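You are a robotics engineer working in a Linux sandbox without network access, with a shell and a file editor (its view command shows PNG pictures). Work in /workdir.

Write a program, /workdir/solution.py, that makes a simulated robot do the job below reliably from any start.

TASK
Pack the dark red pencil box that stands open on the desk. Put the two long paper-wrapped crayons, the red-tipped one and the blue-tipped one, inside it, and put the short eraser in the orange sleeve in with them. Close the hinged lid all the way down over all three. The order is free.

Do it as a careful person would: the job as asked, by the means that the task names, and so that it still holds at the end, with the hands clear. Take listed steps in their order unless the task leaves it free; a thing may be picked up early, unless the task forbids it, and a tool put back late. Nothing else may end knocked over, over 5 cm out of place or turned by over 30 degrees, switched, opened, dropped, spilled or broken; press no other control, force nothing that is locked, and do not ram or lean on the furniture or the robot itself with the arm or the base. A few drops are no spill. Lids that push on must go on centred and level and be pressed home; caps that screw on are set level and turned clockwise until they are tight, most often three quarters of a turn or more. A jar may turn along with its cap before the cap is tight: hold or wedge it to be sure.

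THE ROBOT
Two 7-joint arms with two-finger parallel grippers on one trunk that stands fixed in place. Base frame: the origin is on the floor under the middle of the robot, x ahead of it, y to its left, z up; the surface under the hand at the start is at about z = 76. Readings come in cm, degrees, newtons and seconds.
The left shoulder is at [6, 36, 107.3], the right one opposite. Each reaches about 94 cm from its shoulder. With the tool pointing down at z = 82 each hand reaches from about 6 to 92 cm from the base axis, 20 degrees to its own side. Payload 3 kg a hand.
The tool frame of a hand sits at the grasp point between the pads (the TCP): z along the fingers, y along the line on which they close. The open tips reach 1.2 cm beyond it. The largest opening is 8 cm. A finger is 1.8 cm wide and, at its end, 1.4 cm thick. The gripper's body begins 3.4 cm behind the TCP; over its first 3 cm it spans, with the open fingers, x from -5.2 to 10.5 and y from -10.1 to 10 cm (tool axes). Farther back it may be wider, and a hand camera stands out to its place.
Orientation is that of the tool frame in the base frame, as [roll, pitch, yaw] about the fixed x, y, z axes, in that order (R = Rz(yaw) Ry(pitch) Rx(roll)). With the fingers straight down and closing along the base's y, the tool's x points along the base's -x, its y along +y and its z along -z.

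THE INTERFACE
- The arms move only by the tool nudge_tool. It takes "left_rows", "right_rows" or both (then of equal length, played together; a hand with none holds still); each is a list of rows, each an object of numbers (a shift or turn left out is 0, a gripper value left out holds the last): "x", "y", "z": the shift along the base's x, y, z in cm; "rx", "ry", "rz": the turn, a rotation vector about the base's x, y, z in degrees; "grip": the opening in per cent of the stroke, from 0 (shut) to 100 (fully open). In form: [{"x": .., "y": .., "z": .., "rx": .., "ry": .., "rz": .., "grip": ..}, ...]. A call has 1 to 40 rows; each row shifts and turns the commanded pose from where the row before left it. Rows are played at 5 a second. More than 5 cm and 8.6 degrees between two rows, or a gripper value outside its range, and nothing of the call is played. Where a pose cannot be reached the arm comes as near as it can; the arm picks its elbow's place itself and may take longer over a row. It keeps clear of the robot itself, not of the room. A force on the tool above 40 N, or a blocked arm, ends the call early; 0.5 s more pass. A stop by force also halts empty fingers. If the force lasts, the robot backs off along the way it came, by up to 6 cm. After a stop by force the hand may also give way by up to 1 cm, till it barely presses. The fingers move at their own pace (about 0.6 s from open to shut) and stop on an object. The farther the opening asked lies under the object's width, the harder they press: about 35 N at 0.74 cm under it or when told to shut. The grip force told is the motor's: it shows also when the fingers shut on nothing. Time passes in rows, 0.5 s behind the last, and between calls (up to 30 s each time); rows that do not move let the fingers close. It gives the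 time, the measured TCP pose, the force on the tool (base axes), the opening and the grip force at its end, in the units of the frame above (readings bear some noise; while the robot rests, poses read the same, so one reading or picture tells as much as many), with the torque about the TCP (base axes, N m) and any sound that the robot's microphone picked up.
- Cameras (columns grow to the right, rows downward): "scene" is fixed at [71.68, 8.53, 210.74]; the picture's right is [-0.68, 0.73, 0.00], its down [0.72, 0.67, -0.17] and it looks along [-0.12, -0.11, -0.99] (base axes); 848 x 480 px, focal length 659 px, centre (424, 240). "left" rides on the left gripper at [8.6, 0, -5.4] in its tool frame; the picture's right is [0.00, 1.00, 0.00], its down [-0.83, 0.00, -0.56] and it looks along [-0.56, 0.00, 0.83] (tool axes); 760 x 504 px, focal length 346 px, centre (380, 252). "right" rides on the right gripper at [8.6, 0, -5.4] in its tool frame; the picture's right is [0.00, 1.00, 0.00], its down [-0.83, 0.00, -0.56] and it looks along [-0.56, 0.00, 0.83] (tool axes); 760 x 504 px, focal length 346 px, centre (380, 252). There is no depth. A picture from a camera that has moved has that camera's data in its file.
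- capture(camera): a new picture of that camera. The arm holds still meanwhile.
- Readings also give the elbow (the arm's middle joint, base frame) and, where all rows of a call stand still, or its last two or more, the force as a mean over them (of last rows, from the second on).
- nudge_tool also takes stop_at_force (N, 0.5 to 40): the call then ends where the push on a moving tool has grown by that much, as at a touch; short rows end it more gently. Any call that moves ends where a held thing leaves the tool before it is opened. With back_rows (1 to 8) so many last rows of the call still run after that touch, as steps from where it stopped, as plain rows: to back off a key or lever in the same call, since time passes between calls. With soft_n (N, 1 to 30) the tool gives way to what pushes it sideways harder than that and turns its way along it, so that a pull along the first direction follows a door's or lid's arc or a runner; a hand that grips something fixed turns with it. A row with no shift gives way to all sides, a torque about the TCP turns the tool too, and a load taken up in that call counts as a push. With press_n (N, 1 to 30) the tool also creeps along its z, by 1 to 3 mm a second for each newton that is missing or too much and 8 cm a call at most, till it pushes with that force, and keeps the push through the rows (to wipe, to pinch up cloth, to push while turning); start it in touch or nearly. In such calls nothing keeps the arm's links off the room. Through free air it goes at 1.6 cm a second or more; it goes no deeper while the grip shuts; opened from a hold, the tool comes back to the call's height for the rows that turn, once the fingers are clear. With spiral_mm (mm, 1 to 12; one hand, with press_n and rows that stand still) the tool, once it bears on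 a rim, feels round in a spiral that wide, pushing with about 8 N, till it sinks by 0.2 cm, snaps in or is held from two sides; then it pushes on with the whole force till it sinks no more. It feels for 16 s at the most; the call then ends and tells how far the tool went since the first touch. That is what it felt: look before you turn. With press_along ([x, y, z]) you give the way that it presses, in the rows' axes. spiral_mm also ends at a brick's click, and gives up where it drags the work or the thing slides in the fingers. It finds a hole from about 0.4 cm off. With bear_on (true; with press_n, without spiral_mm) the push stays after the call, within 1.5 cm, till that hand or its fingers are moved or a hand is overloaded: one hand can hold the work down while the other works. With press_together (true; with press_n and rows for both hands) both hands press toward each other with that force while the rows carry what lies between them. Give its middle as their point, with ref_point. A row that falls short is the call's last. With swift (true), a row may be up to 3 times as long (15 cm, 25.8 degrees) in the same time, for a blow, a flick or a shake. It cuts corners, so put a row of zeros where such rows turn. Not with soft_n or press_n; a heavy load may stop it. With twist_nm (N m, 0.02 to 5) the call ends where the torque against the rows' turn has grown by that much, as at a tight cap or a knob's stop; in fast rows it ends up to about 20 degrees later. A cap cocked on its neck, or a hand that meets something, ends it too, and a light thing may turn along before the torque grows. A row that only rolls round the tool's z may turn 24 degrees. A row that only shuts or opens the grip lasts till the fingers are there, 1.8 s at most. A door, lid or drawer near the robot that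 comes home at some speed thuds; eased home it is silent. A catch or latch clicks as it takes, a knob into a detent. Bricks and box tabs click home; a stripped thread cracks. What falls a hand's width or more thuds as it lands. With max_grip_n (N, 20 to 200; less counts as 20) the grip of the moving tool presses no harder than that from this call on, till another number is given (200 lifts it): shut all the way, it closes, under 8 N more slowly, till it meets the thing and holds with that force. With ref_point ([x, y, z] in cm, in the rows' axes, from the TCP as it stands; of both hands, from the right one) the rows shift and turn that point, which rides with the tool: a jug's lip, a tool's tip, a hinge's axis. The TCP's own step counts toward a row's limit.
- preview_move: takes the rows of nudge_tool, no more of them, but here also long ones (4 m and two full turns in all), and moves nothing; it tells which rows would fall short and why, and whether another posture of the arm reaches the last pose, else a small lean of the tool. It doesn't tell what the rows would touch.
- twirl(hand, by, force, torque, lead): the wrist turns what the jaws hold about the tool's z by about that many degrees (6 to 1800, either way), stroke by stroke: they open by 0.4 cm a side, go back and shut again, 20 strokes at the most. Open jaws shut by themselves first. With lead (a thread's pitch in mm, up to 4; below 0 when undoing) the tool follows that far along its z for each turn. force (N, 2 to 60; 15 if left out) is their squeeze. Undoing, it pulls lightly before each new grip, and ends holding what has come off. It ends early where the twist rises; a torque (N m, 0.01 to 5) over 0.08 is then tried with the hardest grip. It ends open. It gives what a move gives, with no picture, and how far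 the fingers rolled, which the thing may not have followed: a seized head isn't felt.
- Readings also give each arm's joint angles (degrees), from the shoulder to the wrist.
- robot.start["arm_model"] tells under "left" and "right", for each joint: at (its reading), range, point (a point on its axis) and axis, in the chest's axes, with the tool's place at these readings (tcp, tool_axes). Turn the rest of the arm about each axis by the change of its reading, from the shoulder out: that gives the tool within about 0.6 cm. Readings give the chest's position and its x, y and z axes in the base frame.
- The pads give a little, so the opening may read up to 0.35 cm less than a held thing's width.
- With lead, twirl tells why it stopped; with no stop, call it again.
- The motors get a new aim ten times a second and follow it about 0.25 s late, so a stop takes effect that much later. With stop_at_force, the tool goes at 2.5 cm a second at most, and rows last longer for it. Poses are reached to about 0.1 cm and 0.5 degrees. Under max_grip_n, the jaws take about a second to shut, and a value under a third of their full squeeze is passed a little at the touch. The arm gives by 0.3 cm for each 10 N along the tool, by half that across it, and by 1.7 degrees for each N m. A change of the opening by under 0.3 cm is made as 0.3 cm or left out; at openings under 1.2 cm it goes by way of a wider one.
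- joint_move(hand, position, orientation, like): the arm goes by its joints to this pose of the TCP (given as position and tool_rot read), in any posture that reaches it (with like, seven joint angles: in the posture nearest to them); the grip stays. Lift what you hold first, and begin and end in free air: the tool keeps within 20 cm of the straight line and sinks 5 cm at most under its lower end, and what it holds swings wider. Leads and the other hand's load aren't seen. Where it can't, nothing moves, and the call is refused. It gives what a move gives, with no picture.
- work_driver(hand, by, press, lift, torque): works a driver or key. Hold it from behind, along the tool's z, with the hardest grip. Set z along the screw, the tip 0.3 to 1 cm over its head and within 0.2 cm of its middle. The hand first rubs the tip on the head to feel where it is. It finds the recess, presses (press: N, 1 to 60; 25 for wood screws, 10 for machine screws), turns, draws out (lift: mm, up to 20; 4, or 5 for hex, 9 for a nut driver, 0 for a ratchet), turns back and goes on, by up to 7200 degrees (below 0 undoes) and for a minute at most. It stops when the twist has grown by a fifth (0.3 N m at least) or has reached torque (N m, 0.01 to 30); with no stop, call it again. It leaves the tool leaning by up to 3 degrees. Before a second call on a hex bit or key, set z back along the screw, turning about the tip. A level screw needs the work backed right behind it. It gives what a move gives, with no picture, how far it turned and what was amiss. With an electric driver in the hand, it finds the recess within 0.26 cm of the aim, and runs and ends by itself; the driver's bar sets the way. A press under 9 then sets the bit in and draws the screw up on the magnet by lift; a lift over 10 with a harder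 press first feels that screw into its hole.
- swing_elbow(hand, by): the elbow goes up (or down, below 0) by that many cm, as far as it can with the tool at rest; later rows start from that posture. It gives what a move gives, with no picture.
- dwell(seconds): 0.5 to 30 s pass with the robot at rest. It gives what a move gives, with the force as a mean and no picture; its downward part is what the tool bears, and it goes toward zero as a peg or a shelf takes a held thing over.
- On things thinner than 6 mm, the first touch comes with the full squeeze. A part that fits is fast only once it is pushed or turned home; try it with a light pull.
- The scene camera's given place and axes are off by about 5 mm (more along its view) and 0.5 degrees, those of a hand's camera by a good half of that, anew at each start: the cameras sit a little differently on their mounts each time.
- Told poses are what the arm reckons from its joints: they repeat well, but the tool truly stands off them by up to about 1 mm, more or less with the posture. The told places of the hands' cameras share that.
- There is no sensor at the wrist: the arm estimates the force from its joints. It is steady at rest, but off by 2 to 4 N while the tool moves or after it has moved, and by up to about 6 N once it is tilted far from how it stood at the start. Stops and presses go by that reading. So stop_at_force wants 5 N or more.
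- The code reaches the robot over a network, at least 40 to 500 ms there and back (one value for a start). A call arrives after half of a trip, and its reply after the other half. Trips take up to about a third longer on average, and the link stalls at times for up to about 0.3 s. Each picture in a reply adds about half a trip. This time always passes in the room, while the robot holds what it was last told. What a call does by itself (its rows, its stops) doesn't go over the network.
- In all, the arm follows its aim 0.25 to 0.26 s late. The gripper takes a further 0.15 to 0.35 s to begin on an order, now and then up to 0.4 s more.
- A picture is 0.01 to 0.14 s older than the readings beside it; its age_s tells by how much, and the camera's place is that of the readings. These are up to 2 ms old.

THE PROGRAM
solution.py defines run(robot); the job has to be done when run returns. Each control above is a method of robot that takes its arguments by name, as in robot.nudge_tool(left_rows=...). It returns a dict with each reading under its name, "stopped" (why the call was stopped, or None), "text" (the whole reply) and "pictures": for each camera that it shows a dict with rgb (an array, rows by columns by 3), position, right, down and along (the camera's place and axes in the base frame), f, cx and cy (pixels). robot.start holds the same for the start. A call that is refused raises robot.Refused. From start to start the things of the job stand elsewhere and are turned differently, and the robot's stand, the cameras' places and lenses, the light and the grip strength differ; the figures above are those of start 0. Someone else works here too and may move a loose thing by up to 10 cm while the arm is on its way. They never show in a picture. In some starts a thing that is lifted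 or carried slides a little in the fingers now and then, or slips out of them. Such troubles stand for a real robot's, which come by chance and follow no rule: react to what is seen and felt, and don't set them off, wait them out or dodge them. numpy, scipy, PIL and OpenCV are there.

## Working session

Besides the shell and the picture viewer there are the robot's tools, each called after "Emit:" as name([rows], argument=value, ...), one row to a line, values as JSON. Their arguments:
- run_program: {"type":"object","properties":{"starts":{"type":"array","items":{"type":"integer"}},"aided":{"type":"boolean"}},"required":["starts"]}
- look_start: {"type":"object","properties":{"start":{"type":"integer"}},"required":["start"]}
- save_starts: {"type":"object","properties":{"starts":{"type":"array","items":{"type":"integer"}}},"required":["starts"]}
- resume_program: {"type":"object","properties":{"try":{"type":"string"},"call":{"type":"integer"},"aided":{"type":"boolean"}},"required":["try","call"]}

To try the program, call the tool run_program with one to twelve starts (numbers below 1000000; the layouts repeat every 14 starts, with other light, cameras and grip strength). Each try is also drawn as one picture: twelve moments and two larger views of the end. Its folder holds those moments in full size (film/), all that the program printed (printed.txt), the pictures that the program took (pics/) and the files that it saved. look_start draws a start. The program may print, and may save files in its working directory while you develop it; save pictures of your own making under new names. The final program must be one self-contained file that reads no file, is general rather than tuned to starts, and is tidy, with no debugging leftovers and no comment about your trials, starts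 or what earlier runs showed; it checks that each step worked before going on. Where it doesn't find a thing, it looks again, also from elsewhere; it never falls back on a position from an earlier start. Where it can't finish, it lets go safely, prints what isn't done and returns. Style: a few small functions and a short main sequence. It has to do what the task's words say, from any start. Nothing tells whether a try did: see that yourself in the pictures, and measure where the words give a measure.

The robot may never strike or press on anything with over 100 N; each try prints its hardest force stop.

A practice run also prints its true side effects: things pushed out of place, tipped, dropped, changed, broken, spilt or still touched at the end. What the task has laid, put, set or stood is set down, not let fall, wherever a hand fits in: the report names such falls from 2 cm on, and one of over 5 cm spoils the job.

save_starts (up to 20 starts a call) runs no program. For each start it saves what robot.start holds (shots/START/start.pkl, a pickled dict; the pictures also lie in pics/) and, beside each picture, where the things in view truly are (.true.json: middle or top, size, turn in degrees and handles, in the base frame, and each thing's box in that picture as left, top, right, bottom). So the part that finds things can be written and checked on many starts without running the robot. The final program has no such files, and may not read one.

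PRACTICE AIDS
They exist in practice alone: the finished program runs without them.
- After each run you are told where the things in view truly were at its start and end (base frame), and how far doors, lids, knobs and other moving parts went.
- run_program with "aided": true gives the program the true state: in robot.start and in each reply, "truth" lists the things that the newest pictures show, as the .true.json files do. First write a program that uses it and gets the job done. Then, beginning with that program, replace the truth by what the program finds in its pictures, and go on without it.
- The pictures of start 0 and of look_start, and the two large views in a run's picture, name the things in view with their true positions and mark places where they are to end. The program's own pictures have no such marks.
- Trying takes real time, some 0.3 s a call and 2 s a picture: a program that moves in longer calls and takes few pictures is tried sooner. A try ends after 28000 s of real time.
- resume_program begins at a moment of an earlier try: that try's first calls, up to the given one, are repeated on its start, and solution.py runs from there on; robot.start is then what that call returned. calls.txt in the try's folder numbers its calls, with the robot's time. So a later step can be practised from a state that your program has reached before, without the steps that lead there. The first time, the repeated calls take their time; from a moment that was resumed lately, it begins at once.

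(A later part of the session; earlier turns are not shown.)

```bash
cd /workdir; ls; ls runs | tail; wc -l solution.py; cat dev/mk.sh
```

```text
__pycache__
dev
pics
runs
shots
solution.py
start0
017_start4242
017_start5014
017_start60606
017_start77778
017_start8675
017_start999983
018_start123456
019_start123456
020_start271828
021_start123456
1056 solution.py
#!/bin/sh
cd /workdir/dev
if [ "$1" = final ]; then cat p1_head.py p2_see.py p3_plan.py p4_act.py > ../solution.py; else cat p1_head.py p2_see.py p3_plan.py p4_act.py p9_log.py > ../solution.py; fi
python3 -m py_compile ../solution.py && wc -l ../solution.py
```

```bash
cd /workdir; cat dev/p1_head.py dev/p3_plan.py
```

```text
"""Pack two crayons and an eraser into the open pencil box and shut its lid.

Lengths are in cm and angles in degrees. A hand pose is [x, y, z, yaw, lean]: yaw is the way
the hand's camera faces, and lean tips the hand's body back toward the camera's side.
"""
from dataclasses import astuple, dataclass, replace
from itertools import product

import cv2
import numpy as np
from scipy import ndimage
from scipy.spatial.distance import cdist
from scipy.spatial.transform import Rotation

DESK = 76.0                      # height of the desk top
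TRAVEL = DESK + 22.0             # a hand at this height passes over the open lid
SIDE = {"left": 1, "right": -1}
UP = np.array([0.0, 0.0, 1.0, 0.0, 0.0])

# The box, in its own frame: x along it, y toward the hinge, z up from the desk.
HALF_LENGTH, HALF_WIDTH, CORNER = 10.15, 5.25, 2.2
RIM, FLOOR, WALL, TAPER = 3.4, 0.3, 0.2, 0.1
HINGE, LID_DEPTH, LID_OPEN = 5.55, 1.85, 100.0
LID_HALF_SHUT = 52.0             # from here on, a push on the lid pins the box to the desk

CRAYON, ERASER, ERASER_ON_EDGE = (9.2, 0.8, 0.8), (6.2, 2.2, 1.2), (6.2, 1.2, 2.2)
SIZES = {"red crayon": CRAYON, "blue crayon": CRAYON, "eraser": ERASER}


class Setback(Exception):
    """A step did not work out; the scene has to be looked at again."""


# ---------------------------------------------------------------- geometry

def heading(yaw):
    return np.stack([np.cos(np.radians(yaw)), np.sin(np.radians(yaw)), 0 * yaw], -1)


def turn(yaw):
    return np.column_stack([heading(yaw), heading(yaw + 90), [0, 0, 1]])


def wrap(angle, about=0.0):
    return (angle - about + 180) % 360 - 180 + about


def grid(*axes):
    return np.stack(np.meshgrid(*axes, indexing="ij"), -1).reshape(-1, len(axes)).astype(float)


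def rounded_rectangle(x, y, half_x, half_y, radius):
    """Signed distance from the outline of a rectangle with round corners."""
    qx, qy = np.abs(x) - half_x + radius, np.abs(y) - half_y + radius
    return np.hypot(qx.clip(0), qy.clip(0)) + np.maximum(qx, qy).clip(None, 0) - radius


def prism(across, along):
    """Signed distance from a prism, given those from its outline and from its end faces."""
    return np.hypot(across.clip(0), along.clip(0)) + np.maximum(across, along).clip(None, 0)


@dataclass(frozen=True)
class Placed:
    x: float
    y: float
    yaw: float

    def world(self, points):
        return np.asarray(points, float) @ turn(self.yaw).T + [self.x, self.y, DESK]

    def local(self, points):
        return (np.asarray(points, float) - [self.x, self.y, DESK]) @ turn(self.yaw)

    def shift_from(self, other):
        """How far the ends lie from those of the other, whichever way round they are taken."""
        ends = grid((-4, 4), (0,), (0,))
        return min(np.linalg.norm(self.world(ends) - other.world(way * ends), axis=1).max() for way in (1, -1))


@dataclass(frozen=True)
class Item(Placed):
    """A crayon or the eraser; yaw points to the crayon's tip or the eraser's bare end."""
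    name: str
    size: tuple

    def corners(self):
        length, width, height = self.size
        return self.world(grid((-length / 2, length / 2), (-width / 2, width / 2), (0, height)))

    def distance(self, points):
        length, width, height = self.size
        x, y, z = np.moveaxis(self.local(points), -1, 0)
        return prism(rounded_rectangle(x, y, length / 2, width / 2, 0.1), z - height - FLOOR)


@dataclass(frozen=True)
class Box(Placed):
    lid: float = LID_OPEN

    def lid_axes(self):
        """Rows: along the hinge, from the hinge to the lid's front, out of the lid's top."""
        c, s = np.cos(np.radians(self.lid)), np.sin(np.radians(self.lid))
        return np.array([[1, 0, 0], [0, -c, s], [0, s, c]])

    def on_lid(self, points):
        return self.world(np.asarray(points, float) @ self.lid_axes() + [0, HINGE, RIM])

    def wall_distance(self, points):
        x, y, z = np.moveaxis(self.local(points), -1, 0)
        inset = TAPER * (RIM - z).clip(0) + WALL / 2
        outline = rounded_rectangle(x, y, HALF_LENGTH, HALF_WIDTH, CORNER) + inset
        return prism(np.abs(outline) - WALL / 2, z - RIM)

    def lid_distance(self, points):
        x, r, n = np.moveaxis((self.local(points) - [0, HINGE, RIM]) @ self.lid_axes().T, -1, 0)
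        shell = prism(rounded_rectangle(x, r - HINGE, HALF_LENGTH, HALF_WIDTH, CORNER),
                      np.abs(n - LID_DEPTH / 2) - LID_DEPTH / 2)
        tab = prism(rounded_rectangle(x, r - HINGE - HALF_WIDTH - 0.2, 1.6, 0.2, 0.1), np.abs(n) - 1.0)
        return np.minimum(shell, tab)

    def distance(self, points):
        return np.minimum(self.wall_distance(points), self.lid_distance(points))

    def holds(self, item):
        """Whether the item lies within the rim; a crayon's tip does not count, as it may not show on the floor."""
        half = item.size[0] / 2
        x, y, _ = self.local(item.world(grid((-half, min(half, 3.4)), (0,), (0,)))).T
        return bool((rounded_rectangle(x, y, HALF_LENGTH, HALF_WIDTH, CORNER) < 0.1).all())


# ---------------------------------------------------------------- the hands

def tool_axes(poses):
    """Rotation matrices (columns: the tool's axes) of one pose or an array of poses."""
    yaw, lean = np.radians(np.moveaxis(np.asarray(poses, float)[..., 3:], -1, 0))
    ahead = np.stack([np.cos(yaw), np.sin(yaw), 0 * yaw], -1)
    z = ahead * np.sin(lean)[..., None] - np.cos(lean)[..., None] * [0, 0, 1]
    y = np.stack([-np.sin(yaw), np.cos(yaw), 0 * yaw], -1)
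    return np.stack([np.cross(y, z), y, z], -1)


def on_tool(poses, points):
    """Points of the tool frame in the base frame, for one pose or an array of poses."""
    poses = np.asarray(poses, float)
    return points @ np.swapaxes(tool_axes(poses), -1, -2) + poses[..., None, :3]


def backed_off(pose, by):
    """The pose drawn back along the fingers."""
    return pose - by * np.r_[tool_axes(pose)[:, 2], 0, 0]


def finger_points(gap):
    profile = ((1.2, 1.4), (0.3, 1.45), (-0.6, 1.5), (-1.2, 1.85), (-1.8, 2.25), (-2.5, 2.6))
    return np.vstack([grid((-0.95, 0, 0.95), (-gap / 2 - thick, -gap / 2, gap / 2, gap / 2 + thick), (z,))
                      for z, thick in profile])


BODY_POINTS = np.vstack(
    [grid((-half, 0, half), np.linspace(-10.2, 10.2, 13), (z,))
     for z, half in ((-3.4, 1.7), (-5, 2.1), (-7.5, 2.7), (-10, 3.1))]
    + [grid((-5.2,), (-1.7, 0, 1.7), (-4.4, -6.3, -8.1))]
    + [grid((x,), (-1.4, 1.4), (z,)) for x, z in ((9.3, -4.7), (11, -7), (7.5, -6.1), (5.5, -8))]
    + [grid((-4.5, 4.5), (-2, 2), (-11, -14)), grid((-3, 3), (-9.3, -6, 6, 9.3), (-11.5, -15))])
ELBOW_RADIUS = 7.0               # of the joint housing and the forearm behind the wrist


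class Rig:
    """The robot with its latest readings."""

    def __init__(self, robot):
        self.robot, self.now, self.mounts = robot, dict(robot.start), {}
        chest, axes = np.array(self.now["chest position"]), np.array(self.now["chest axes"])
        self.shoulder = {hand: chest + self.now["arm_model"][hand]["point"][0] @ axes for hand in SIDE}

    def call(self, control, **arguments):
        reply = getattr(self.robot, control)(**arguments)
        self.now.update(reply)
        return reply

    def gap(self, hand):
        return self.now[f"{hand}_finger_gap"]

    def holds_something(self, hand):
        return self.gap(hand) > 0.3 and self.now[f"{hand}_gripper_force"] > 5

    def rotation(self, hand):
        return Rotation.from_euler("xyz", self.now[f"{hand}_tool_rot"], degrees=True).as_matrix()

    def bearing(self, hand, poses):
        out = np.asarray(poses)[..., :2] - self.shoulder[hand][:2]
        return np.degrees(np.arctan2(out[..., 1], out[..., 0]))

    def pose(self, hand):
        """The measured pose, its yaw unwound to match the wrist joint."""
        position, axes = self.now[f"{hand}_position"], self.rotation(hand)
        wrist = self.now[f"{hand}_joint angles"][6]
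        yaw = wrap(np.degrees(np.arctan2(-axes[0, 1], axes[1, 1])),
                   self.bearing(hand, position) + SIDE[hand] * wrist)
        return np.r_[position, yaw, np.degrees(np.arctan2(axes[:, 2] @ heading(yaw), -axes[2, 2]))]

    def unwound(self, hand, poses):
        """The poses with their yaw on the turn that the wrist joint allows, and the turn left to its stops."""
        poses = np.array(poses, float)
        low, high = self.now["arm_model"][hand]["range"][6]
        middle = self.bearing(hand, poses) + SIDE[hand] * (low + high) / 2
        poses[..., 3] = wrap(poses[..., 3], middle)
        return poses, (high - low) / 2 - np.abs(poses[..., 3] - middle)

    def forearm(self, hand, poses):
        """Rough places of the joint housing behind the wrist and of two points up the forearm."""
        axis = tool_axes(poses)[..., 2]
        wrist = np.asarray(poses)[..., :3] - 20.7 * axis
        inward = self.shoulder[hand] - wrist
        inward -= axis * (inward * axis).sum(-1, keepdims=True)
        housing = wrist + 8.8 * inward / np.linalg.norm(inward, axis=-1, keepdims=True)
        toward = self.shoulder[hand] + [0, 0, 30] - housing
        return np.stack([housing + share * toward for share in (0, 0.18, 0.36)], -2)

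    def ease(self, hand, poses):
        """Rough comfort of poses, up to 1; it is 0 at the end of the reach or the wrist's turn and by the other arm."""
        spare = 71.0 - np.linalg.norm(self.forearm(hand, poses)[..., 0, :] - self.shoulder[hand], axis=-1)
        across = SIDE[hand] * np.asarray(poses)[..., 1] + 28
        return np.min([spare / 4, (self.unwound(hand, poses)[1] - 6) / 20, across / 4], axis=0).clip(None, 1)

    def rows(self, hand, path, shift, swing):
        """Rows of about so many cm and degrees at most that lead from the measured pose along a path."""
        poses = stepped([self.pose(hand), *path], shift, swing)
        places = np.vstack([self.now[f"{hand}_position"], poses[:, :3]])
        axes = Rotation.from_matrix(np.concatenate([[self.rotation(hand)], tool_axes(poses)]))
        steps = np.hstack([np.diff(places, axis=0), (axes[1:] * axes[:-1].inv()).as_rotvec(degrees=True)])
        parts = 1 + np.int32(np.linalg.norm(steps[:, 3:], axis=1) / (swing + 1.5))
        return [dict(zip(("x", "y", "z", "rx", "ry", "rz"), step.tolist()))
                for step in np.repeat(steps / parts[:, None], parts, axis=0)]

    def reaches(self, hand, path):
        return "fall short" not in self.robot.preview_move(**{f"{hand}_rows": self.rows(hand, path, 30, 45)})["text"]

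    def move(self, paths, step=4.0, gap=None, **options):
        """Lead each hand through its poses, by so many cm a row; tell why it stopped early, if it did."""
        rows = {hand: self.rows(hand, path, step, 7) for hand, path in paths.items()}
        count = max(map(len, rows.values()))
        for hand in rows:
            rows[hand] += [{"z": 0.0}] * (count - len(rows[hand]))
            if gap is not None:
                rows[hand][0]["grip"] = gap / 8 * 100
        for first in range(0, count, 40):
            part = {f"{hand}_rows": rows[hand][first:first + 40] for hand in rows}
            stopped = self.call("nudge_tool", **part, **options)["stopped"]
            if stopped:
                return stopped
        return None

    def go(self, hand, *path, **options):
        """A move through free air that has to arrive."""
        stopped = self.move({hand: path}, **options)
        if not stopped and np.linalg.norm(self.pose(hand)[:3] - path[-1][:3]) > 0.3:
            stopped = self.move({hand: path[-1:]}, step=1.0)
        if stopped or np.linalg.norm(self.pose(hand)[:3] - path[-1][:3]) > 0.8:
            raise Setback(f"the {hand} hand did not get where it was sent ({stopped})")

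    def feel(self, hand, pose, step=0.15):
        """Creep toward a pose until something is touched; tell whether it was."""
        return bool(self.move({hand: [pose]}, step=step, stop_at_force=6))

    def grip(self, hand, *gaps):
        """Bring the fingers to one gap after another, with a light squeeze."""
        rows = [{"grip": min(gap / 8, 1) * 100} for gap in gaps] + [{"z": 0.0}] * 3
        self.call("nudge_tool", **{f"{hand}_rows": rows}, max_grip_n=25)

    def press(self, hand, force, **options):
        rows = [{"z": 0.0}] * 8
        return self.call("nudge_tool", **{f"{hand}_rows": rows}, press_n=force, press_along=[0, 0, -1], **options)


def stepped(path, shift, swing):
    """The poses after a path's first, cut into steps of at most so many cm and degrees."""
    poses = []
    for a, b in zip(path, path[1:]):
        count = int(np.ceil(max(np.linalg.norm((b - a)[:3]) / shift, np.linalg.norm((b - a)[3:]) / swing, 1)))
        poses += list(np.linspace(a, b, count + 1)[1:])
    return np.array(poses)


def at_height(pose, z):
    return np.r_[pose[:2], z, pose[3:]]


# ---------------------------------------------------------------- planning

@dataclass(frozen=True)
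class Hold:
    """How a hand holds an item: the width between the fingers, the lean, and how far ahead its middle lies."""
    name: str
    length: float
    width: float
    lean: float
    ahead: float

    @property
    def height(self):
        """Of the TCP over the surface, when the fingertips just touch that."""
        return 1.2 * np.cos(np.radians(self.lean)) + 0.9 * np.sin(np.radians(self.lean))

    @property
    def release_gap(self):
        return self.width + 0.9

    def poses(self, middles, yaws, surface):
        """Hand poses that have the item's middle at these places."""
        xy = middles[:, :2] - self.ahead * heading(yaws)[:, :2]
        return np.column_stack([xy, 0 * yaws + surface + self.height + 0.12, yaws, 0 * yaws + self.lean])

    def underside(self):
        """Points over the held item's underside, in the tool frame."""
        return grid(np.linspace(-0.5, 0.5, 11) * self.length + self.ahead, np.linspace(-0.5, 0.5, 4) * self.width,
                    (0.3 - self.height,)) @ tool_axes([0, 0, 0, 0, self.lean])

    def points(self):
        return np.vstack([BODY_POINTS, finger_points(self.release_gap), self.underside()])


def box_room(rig, box, hand, poses, points):
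    """Least distance of the tool's points and the forearm from the box, for each pose."""
    return np.minimum(box.distance(on_tool(poses, points)).min(-1),
                      box.lid_distance(rig.forearm(hand, poses)).min(-1) - ELBOW_RADIUS)


def item_room(scene, name, poses, points):
    """Least distance of the tool's points from the items other than the named one, for each pose."""
    places = on_tool(poses, points)
    gaps = [item.distance(places).min(-1) for item in scene.items.values() if item.name != name]
    return np.min([np.full(len(poses), 9.0), *gaps], axis=0)


def headroom(scene, poses):
    """A score, 0 at best, for how well the hand's body keeps off the clutter; a lever gives way unfelt."""
    return 2.5 * (scene.clutter.room(poses, BODY_POINTS).min().clip(-3, 1.5) - 1.5)


def best_first(options):
    return sorted(options, key=lambda option: -option[0])


def places_in_box(rig, scene, hand, hold):
    """Scored poses that lay the held item on the box's floor, best first.

    The hand is twice as wide as the box, so it goes in nearly lengthwise with its camera away
    from the lid, and a crayon comes to lie aslant.
    """
    box = scene.box
    x, y, slant = grid(np.arange(-6.5, 7, 1.0), (-1.4, -0.7, -0.3, 0, 0.3), np.arange(-48, 49, 8)).T
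    poses = hold.poses(box.world(np.column_stack([x, y, 0 * x])), box.yaw + 90 + slant, DESK + FLOOR)
    poses, ease = rig.unwound(hand, poses)[0], rig.ease(hand, poses)
    gap, apart = box_room(rig, box, hand, poses, hold.points()), item_room(scene, hold.name, poses, hold.points())
    score = 3 * gap.clip(None, 0.9) + 2 * apart.clip(None, 0.6) + 0.6 * ease + 0.03 * np.abs(x)
    return best_first([(score[i] + headroom(scene, poses[i] + np.outer((0, 5), UP)), poses[i])
                       for i in np.flatnonzero((gap > 0.15) & (ease > 0))])


def places_on_desk(rig, scene, hand, hold):
    """Scored poses that lay the held item on bare desk where both hands get at it, best first."""
    x, y, yaws = grid(scene.clutter.edge + np.arange(7, 23, 3), np.arange(-24, 25, 3), np.arange(0, 360, 45)).T
    poses = hold.poses(np.column_stack([x, y]), yaws, DESK)
    poses, ease = rig.unwound(hand, poses)[0], np.min([rig.ease(either, poses) for either in SIDE], axis=0)
    gaps = [box_room(rig, scene.box, hand, poses + height * UP, hold.points()) for height in (0, 8)]
    gap = np.min([*gaps, item_room(scene, hold.name, poses, hold.points()),
                  scene.clutter.room(poses, hold.points()) + 1], axis=0)
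    score = 0.3 * gap.clip(None, 4) + ease - 0.03 * np.abs(poses[:, 1])
    return best_first([(score[i], poses[i]) for i in np.flatnonzero((gap > 1.5) & (ease > 0))])


def ways_to_hold(item):
    """Holds, each with the hand's turn from the item, its skew to that, and the finger gap to come down with.

    Fingers that shut on an item askew turn it into line, which gets at items beside the box or behind its lid.
    """
    for lean, share, quarter, skew in product(
            (0, 12, 22), (0, 0.15, 0.3, 0.5, 0.7, 0.85), range(4), (0, -15, 15, -30, 30, -45, 45, -60, 60)):
        length, width = np.roll(SIZES[item.name][:2], quarter)
        sin, cos = np.sin(np.radians(abs(skew))), np.cos(np.radians(skew))
        gap, overlap = (width + 1.9 * sin) / cos + 1.8, (width / 2 * sin + 0.9) / cos
        if gap <= 8 and (skew == 0 or (1 - share) * length / 2 > overlap):
            yield Hold(item.name, length, width, lean, share * length / 2), 90 * quarter, skew, gap


def swings_clear(scene, hold, pose, skew):
    """Whether an item that the fingers turn into line keeps off everything; its end would flick a light thing away."""
    swing, points = np.linspace(pose - [0, 0, 0, skew, 0], pose, 9), hold.underside()
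    rooms = np.array([scene.box.distance(on_tool(swing, points)).min(-1),
                      item_room(scene, hold.name, swing, points), scene.clutter.room(swing, points)])
    return (rooms >= rooms[:, :1].clip(None, 1.3) - 0.1).all()


def grasp_score(rig, scene, hand, hold, pose, gap):
    """How freely a hand comes down to a pose along its fingers; None where it cannot."""
    way = np.array([backed_off(pose, by) for by in (0, 2.5, 5, 8, 11, 14, 17)])
    ease, fingers = rig.ease(hand, way).min(), finger_points(gap)
    if ease <= 0:
        return None
    free = box_room(rig, scene.box, hand, way, np.vstack([BODY_POINTS, fingers])).min()
    if free <= 0.1:
        return None
    apart = min(item_room(scene, hold.name, way[:1], fingers)[0], scene.clutter.room(way[:2], fingers).min())
    tried = sum(np.hypot(*(pose - old)[:2]) < 1 and abs(wrap(2 * (pose - old)[3])) < 40 for old in scene.grasps_tried)
    return (2.5 * (min(free, 1.2) + min(apart, 1.0)) + 0.3 * min(free, 3) + headroom(scene, way)
            + 0.6 * ease - 1.5 * tried)


def grasps(rig, scene, item):
    """Scored ways (score, hand, hold, pose, finger gap) to take an item."""
    found = []
    for hand, (hold, across, skew, gap) in product(SIDE, ways_to_hold(item)):
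        pose = hold.poses(np.array([[item.x, item.y]]), np.array([item.yaw + across]), DESK)[0]
        pose = rig.unwound(hand, pose + [0, 0, 0, skew, 0])[0]
        score = grasp_score(rig, scene, hand, hold, pose, gap)
        if score is not None and swings_clear(scene, hold, pose, skew):
            may_ride_over = hold.lean * abs(skew) > 360
            awkward = (0.015 * hold.lean + (skew / 35) ** 2 + 4 * may_ride_over + 0.2 * gap
                       + 8 * (hold.ahead / hold.length) ** 2 - 0.01 * SIDE[hand] * item.y)
            found.append((score - awkward, hand, hold, pose, gap))
    return found


def choose_grasp(rig, scene, item):
    """The best grasp after which the item can be laid in the box or, failing that, where it is easier to get at."""
    options = grasps(rig, scene, item)
    for places in (places_in_box, places_on_desk):
        targets = {key: places(rig, scene, *key)[:1] for key in {option[1:3] for option in options}}
        ranked = [(score + targets[hand, hold][0][0], hand, hold, pose, gap)
                  for score, hand, hold, pose, gap in options if targets[hand, hold]]
        for _, hand, hold, pose, gap in best_first(ranked)[:12]:
            target, hover = targets[hand, hold][0][1], hover_over(pose)
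            if rig.reaches(hand, [hover, pose, hover, straight_over(target), target]):
                return hand, hold, pose, gap
    raise Setback(f"no hand gets at the {item.name}")


def hover_over(pose):
    """Where the way down to a pose, along the fingers, leaves the travelling height."""
    return backed_off(pose, (TRAVEL - pose[2]) / np.cos(np.radians(pose[4])))


def straight_over(pose):
    return at_height(pose, max(pose[2], TRAVEL))


def carrying_path(rig, scene, hand, hold, target):
    """Poses that lift the held item, straight up if there is room, and bring it low over to its target."""
    def room(*path):
        way = stepped(path, 1.5, 6)
        return np.min([box_room(rig, scene.box, hand, way, hold.points()), scene.clutter.room(way, hold.points())])

    start = rig.pose(hand)
    tops = straight_over(start), hover_over(start)
    top = max(tops, key=lambda pose: min(room(start, pose), 3 * rig.ease(hand, pose), 1))
    for z in (DESK + 10, DESK + 14, DESK + 18, TRAVEL):
        lifted = start if z <= start[2] else start + (top - start) * (z - start[2]) / (top[2] - start[2])
        if room(lifted, at_height(target, z)) > 1.5:
            break
    return [lifted, at_height(target, z)]


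def choose_place(rig, scene, hand, hold, places):
    """The best of these places that the arm gets to, and the path that brings the held item over it."""
    for _, target in places(rig, scene, hand, hold)[:15]:
        path = carrying_path(rig, scene, hand, hold, target)
        if rig.reaches(hand, [*path, target, straight_over(target)]):
            return target, path
    raise Setback(f"the {hand} hand finds no place for the {hold.name}")


def lid_stroke(box, x, yaw, lean, angles, radii):
    """Poses that keep the shut fingertips against the lid's top while it turns through these angles."""
    axes = tool_axes([0, 0, 0, yaw, lean])
    poses = []
    for angle, radius in zip(angles, radii):
        lid = replace(box, lid=angle)
        normal = turn(box.yaw) @ lid.lid_axes()[2]
        stand_off = np.abs(normal @ axes[:, :2]) @ [0.9, 1.4]
        poses.append(np.r_[lid.on_lid([x, radius, LID_DEPTH + stand_off]) - 1.2 * axes[:, 2], yaw, lean])
    return np.array(poses)


def strokes(rig, scene, hand, places, leans, angles, radii):
    """Scored strokes with which a hand can turn the lid without its body meeting the box."""
    box, found = scene.box, []
    for x, yaw, lean in product(places, box.yaw + np.arange(0, 360, 30), leans):
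        poses = lid_stroke(box, x, yaw, lean, angles, radii)
        poses[:, 3] = rig.unwound(hand, poses[0])[0][3]
        ease = rig.ease(hand, np.vstack([poses, straight_over(poses[0])])).min()
        gap = min(replace(box, lid=min(angle, box.lid)).distance(on_tool(pose, BODY_POINTS)).min()
                  for angle, pose in zip(angles, poses))
        if ease > 0 and gap > 1.0:
            across = abs(np.cos(np.radians(yaw - box.yaw)))
            found.append((ease - 0.02 * abs(x) - 0.2 * across + headroom(scene, poses), poses))
    return found


def rim_holds(rig, scene, hand):
    """Scored poses with shut fingertips on the rim near a front corner, clear of the closing lid."""
    box, found = scene.box, []
    points = np.vstack([BODY_POINTS, finger_points(0)])
    spots = ((10.05, -2.5), (9.4, -4.5), (6.5, -5.15))
    for end, (x, y), yaw, lean in product((-1, 1), spots, box.yaw + np.arange(0, 360, 15), (0, 20)):
        pose = backed_off(np.r_[box.world([end * x, y, RIM]), yaw, lean], 1.2)
        pose = rig.unwound(hand, pose)[0]
        ease = rig.ease(hand, [pose, straight_over(pose)]).min()
        gap = min(replace(box, lid=angle).lid_distance(on_tool(pose, points)).min()
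                  for angle in np.linspace(LID_HALF_SHUT - 3, box.lid, 8))
        if ease > 0 and gap > 0.7:
            found.append((ease + 0.5 * min(gap, 1.5) + headroom(scene, pose + np.outer((0, 5), UP)), pose))
    return found


def arm_spheres(rig, hand, poses):
    """Middles and radii of spheres that cover a hand and its forearm at all of these poses."""
    shape = np.array([[0, y, -6.7, 4.3] for y in (-7.5, -2.5, 2.5, 7.5)] + [[0, y, -13, 4] for y in (-6, 6)]
                     + [[0, 0, z, 5.5] for z in (-15, -22, -27)]
                     + [[-4, 0, -6.3, 2.7], [9.3, 0, -6.6, 2.5], [0, 0, -1, 3]])
    middles = np.concatenate([on_tool(poses, shape[:, :3]), rig.forearm(hand, poses)], axis=1)
    return middles.reshape(-1, 3), np.tile(np.r_[shape[:, 3], [ELBOW_RADIUS] * 3], len(poses))


def choose_hold_and_stroke(rig, scene):
    """One hand's hold on the rim and the other's stroke to half shut the lid, with the arms well apart."""
    angles = np.linspace(scene.box.lid + 10, LID_HALF_SHUT, 10)
    options = []
    for holder, pusher in (("left", "right"), ("right", "left")):
        pushes = [(score, poses, arm_spheres(rig, pusher, np.vstack([poses[::3], poses[0] + 7 * UP])))
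                  for score, poses in strokes(rig, scene, pusher, (-7, -3.5, 0, 3.5, 7), (0, 20), angles, [8.8] * 10)]
        for hold_score, pose in rim_holds(rig, scene, holder):
            middles, radii = arm_spheres(rig, holder, np.array([pose + z * UP for z in (0, 6, 12)]))
            for push_score, poses, (others, other_radii) in pushes:
                apart = (cdist(middles, others) - radii[:, None] - other_radii).min()
                if apart > 1:
                    options.append((hold_score + push_score + 0.4 * min(apart, 6), holder, pose, pusher, poses))
    for _, holder, pose, pusher, poses in best_first(options)[:40]:
        if (rig.reaches(holder, [straight_over(pose), pose])
                and rig.reaches(pusher, [straight_over(poses[0]), *poses])):
            return holder, pose, pusher, poses
    raise Setback("the hands cannot both get at the box")


def choose_last_stroke(rig, scene):
    """A hand and its stroke from the half-shut lid down to the catch."""
    angles = np.linspace(scene.box.lid + 10, 5, 12)
    options = [(score, hand, poses) for hand in SIDE
               for score, poses in strokes(rig, scene, hand, (0,), (0,), angles, np.linspace(9.4, 8.9, 12))]
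    for _, hand, poses in best_first(options)[:12]:
        if rig.reaches(hand, [straight_over(poses[0]), *poses]):
            return hand, poses
    raise Setback("no hand gets at the lid")
```

```bash
cd /workdir; cat dev/p4_act.py
```

```text
# ---------------------------------------------------------------- the job

ROUNDS = 18
PARKING = (60, 52, 0)
LOOKOUTS = ((67, 32, 0), (57, 16, 0), PARKING)
FURTHER_LOOKOUTS = ((74, 50, -180), (74, 34, -180), (72, 17, -180), (50, 34, 0))


def lookout(hand, x, y, yaw):
    """A pose high over the hand's own side of the desk, with the camera looking down."""
    return np.array([x, SIDE[hand] * y, DESK + 34, SIDE[hand] * yaw, -20.0])


def look(rig, hand):
    shot = rig.call("capture", camera=hand)["pictures"][hand]
    return Picture(shot, rig.mounts[hand], rig.pose(hand), rig.gap(hand))


def park(rig, hand):
    """Take a hand up and out of the way; whatever it still holds is first lowered and let go."""
    if rig.holds_something(hand):
        rig.feel(hand, at_height(rig.pose(hand), DESK + 1.4), step=0.3)
        rig.grip(hand, rig.gap(hand) + 1)
    for way_up in (hover_over, straight_over, lambda pose: straight_over(pose) * [1, 1, 1, 1, 0]):
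        if rig.pose(hand)[2] < TRAVEL - 1:
            rig.move({hand: [way_up(rig.pose(hand))]}, step=2.5)
    if np.abs(rig.pose(hand) - lookout(hand, *PARKING)).max() > 2:
        rig.move({hand: [lookout(hand, *PARKING)]}, gap=8)


def look_round(rig, places):
    """Pictures by both hands from these lookouts, which also tell how the cameras sit on their mounts."""
    taken = {hand: [] for hand in SIDE}
    for place in places:
        rig.move({hand: [lookout(hand, *place)] for hand in SIDE}, gap=8)
        for hand in SIDE:
            taken[hand].append((rig.call("capture", camera=hand)["pictures"][hand], rig.pose(hand)))
    for hand in SIDE:
        rig.mounts[hand] = mount_error([shot for shot, _ in taken[hand]], rig.pose(hand))
    return [Picture(shot, rig.mounts[hand], pose, 8) for hand in SIDE for shot, pose in taken[hand]]


def look_into_box(rig, box):
    hand = "left" if box.y > 0 else "right"
    rig.move({hand: [np.array([min(box.x + 6, 70), box.y, TRAVEL + 3, 0, -20])]})
    picture = look(rig, hand)
    park(rig, hand)
    return picture


def survey(rig, scene):
    """Find the box and, while it is open, the items; from further places at first and while any is missing."""
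    thorough = bool(scene.missing())
    pictures = look_round(rig, FURTHER_LOOKOUTS + LOOKOUTS if thorough else LOOKOUTS)
    box = find_box(pictures, scene.box, lid_free=True)
    if box is None:
        raise Setback("the box is not to be seen")
    scene.box = box
    if scene.left_out() or box.lid > LID_OPEN - 20:
        scene.find_items(pictures + [look_into_box(rig, box)])
    if thorough:
        scene.map_clutter(pictures)


def check_held(rig, hand, hold):
    if not rig.holds_something(hand) or rig.gap(hand) > hold.width + 0.3:
        raise Setback(f"the {hold.name} is not between the fingers")


def pick(rig, scene, item):
    """Come down on an item, watching that it stays where it is, and shut the fingers on it bit by bit."""
    hand, hold, pose, gap = choose_grasp(rig, scene, item)
    scene.grasps_tried.append(pose)
    rig.go(hand, hover_over(pose), gap=gap)
    for by in (12, 4, 1.5):
        rig.go(hand, backed_off(pose, by), step=0.5, stop_at_force=8)
        seen = refind(look(rig, hand), item)
        if seen and seen.shift_from(item) > 1.6:
            raise Setback(f"the {item.name} is no longer where it was")
    if rig.feel(hand, backed_off(pose, -0.7), step=0.12) and rig.pose(hand)[2] > pose[2] + 0.35:
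        raise Setback(f"the fingers met something beside the {item.name}")
    rig.move({hand: [rig.pose(hand) + 0.15 * UP]})
    rig.grip(hand, *np.arange(gap - 0.35, hold.width + 0.4, -0.35), 0)
    check_held(rig, hand, hold)
    return hand, hold


def carry(rig, scene, hand, hold, places):
    """Bring the held item over the best of these places, and tell the pose that sets it down there."""
    target, path = choose_place(rig, scene, hand, hold, places)
    for pose in path:
        rig.go(hand, pose, step=3)
    return target


def set_down(rig, hand, hold, target):
    check_held(rig, hand, hold)
    if rig.feel(hand, target + 1.7 * UP, step=0.4):
        raise Setback(f"the {hold.name} did not go down freely")
    rig.feel(hand, target)
    rig.grip(hand, hold.release_gap)
    rig.go(hand, target + 4 * UP, step=1)
    rig.move({hand: [straight_over(target)]}, step=2.5)


def pack(rig, scene, item):
    """Lay an item in the box or, if that does not work out, on the desk for another go."""
    hand, hold = pick(rig, scene, item)
    try:
        target = carry(rig, scene, hand, hold, places_in_box)
        for height in (8, 4.5):
            rig.go(hand, target + height * UP, step=0.5, stop_at_force=8)
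            scene.check_box(look(rig, hand))
        set_down(rig, hand, hold, target)
        scene.packed.add(item.name)
    except Setback:
        if rig.holds_something(hand):
            set_down(rig, hand, hold, carry(rig, scene, hand, hold, places_on_desk))
        raise


def half_shut(rig, scene):
    """Push the lid over while the other hand holds the box down, which else would slide away."""
    holder, pose, pusher, poses = choose_hold_and_stroke(rig, scene)
    ends = {holder: straight_over(pose), pusher: straight_over(poses[0])}
    rig.move({hand: [np.r_[rig.pose(hand)[:3], end[3:]]] for hand, end in ends.items()})
    rig.go(holder, ends[holder])
    scene.check_box(look(rig, holder))
    try:
        rig.go(holder, pose + 1.5 * UP, step=0.5, gap=0, stop_at_force=8)
        if not rig.feel(holder, pose - 0.7 * UP):
            raise Setback("the fingers did not find the rim")
        rig.press(holder, 8, bear_on=True)
        rig.go(pusher, ends[pusher], gap=0)
        rig.go(pusher, poses[0], step=0.5, stop_at_force=8)
        rig.move({pusher: poses[1:]}, step=0.6, stop_at_force=15)
    finally:
        for hand in (pusher, holder):
            rig.move({hand: [straight_over(rig.pose(hand))]}, step=2)
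            park(rig, hand)


def lid_height(rig, hand, shut):
    """How far above its shut height a light touch finds the lid."""
    rig.go(hand, shut + 2 * UP, step=1)
    if not rig.feel(hand, shut - 0.7 * UP):
        raise Setback("the fingers did not find the lid")
    return rig.pose(hand)[2] - shut[2]


def press_shut(rig, scene):
    """Ease the half-shut lid down and press it until the catch takes."""
    hand, poses = choose_last_stroke(rig, scene)
    rig.go(hand, straight_over(poses[0]))
    scene.check_box(look(rig, hand))
    rig.go(hand, poses[0], step=0.5, gap=0, stop_at_force=8)
    rig.move({hand: poses[1:]}, step=0.5, stop_at_force=12)
    shut = lid_stroke(scene.box, 0, poses[0][3], 0, [0], [9.5])[0]
    if lid_height(rig, hand, shut) > 1.0:
        raise Setback("something keeps the lid from closing")
    clicked = any("click" in rig.press(hand, force).get("heard", "") for force in (8, 15, 22, 30))
    scene.latched = lid_height(rig, hand, shut) < (0.2 if clicked else 0.0)


def next_step(rig, scene, count):
    """Pack an item that is still out, the crayons first unless they keep failing; then shut the lid."""
    in_sight = [name for name in scene.left_out() if name in scene.items]
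    if in_sight:
        pack(rig, scene, scene.items[in_sight[count // 6 % len(in_sight)]])
    elif scene.missing():
        raise Setback(f"not to be seen: {', '.join(scene.missing())}")
    elif scene.box.lid > LID_HALF_SHUT + 13:
        half_shut(rig, scene)
    else:
        press_shut(rig, scene)


def run(robot):
    """Look at the desk, take the next step, and look again to see whether it worked."""
    rig, scene = Rig(robot), Scene()
    for count in range(ROUNDS):
        try:
            survey(rig, scene)
            if scene.latched and scene.box.lid < 8:
                print("Done: both crayons and the eraser are in the box, and its lid is shut.")
                return
            next_step(rig, scene, count)
        except (Setback, robot.Refused) as trouble:
            print(f"Setback: {trouble}")
        for hand in SIDE:
            park(rig, hand)
    undone = [f"the {name} is not in the box" for name in scene.left_out()]
    print("Not done: " + "; ".join(undone + ["the lid is not known to be shut"]) + ".")
```

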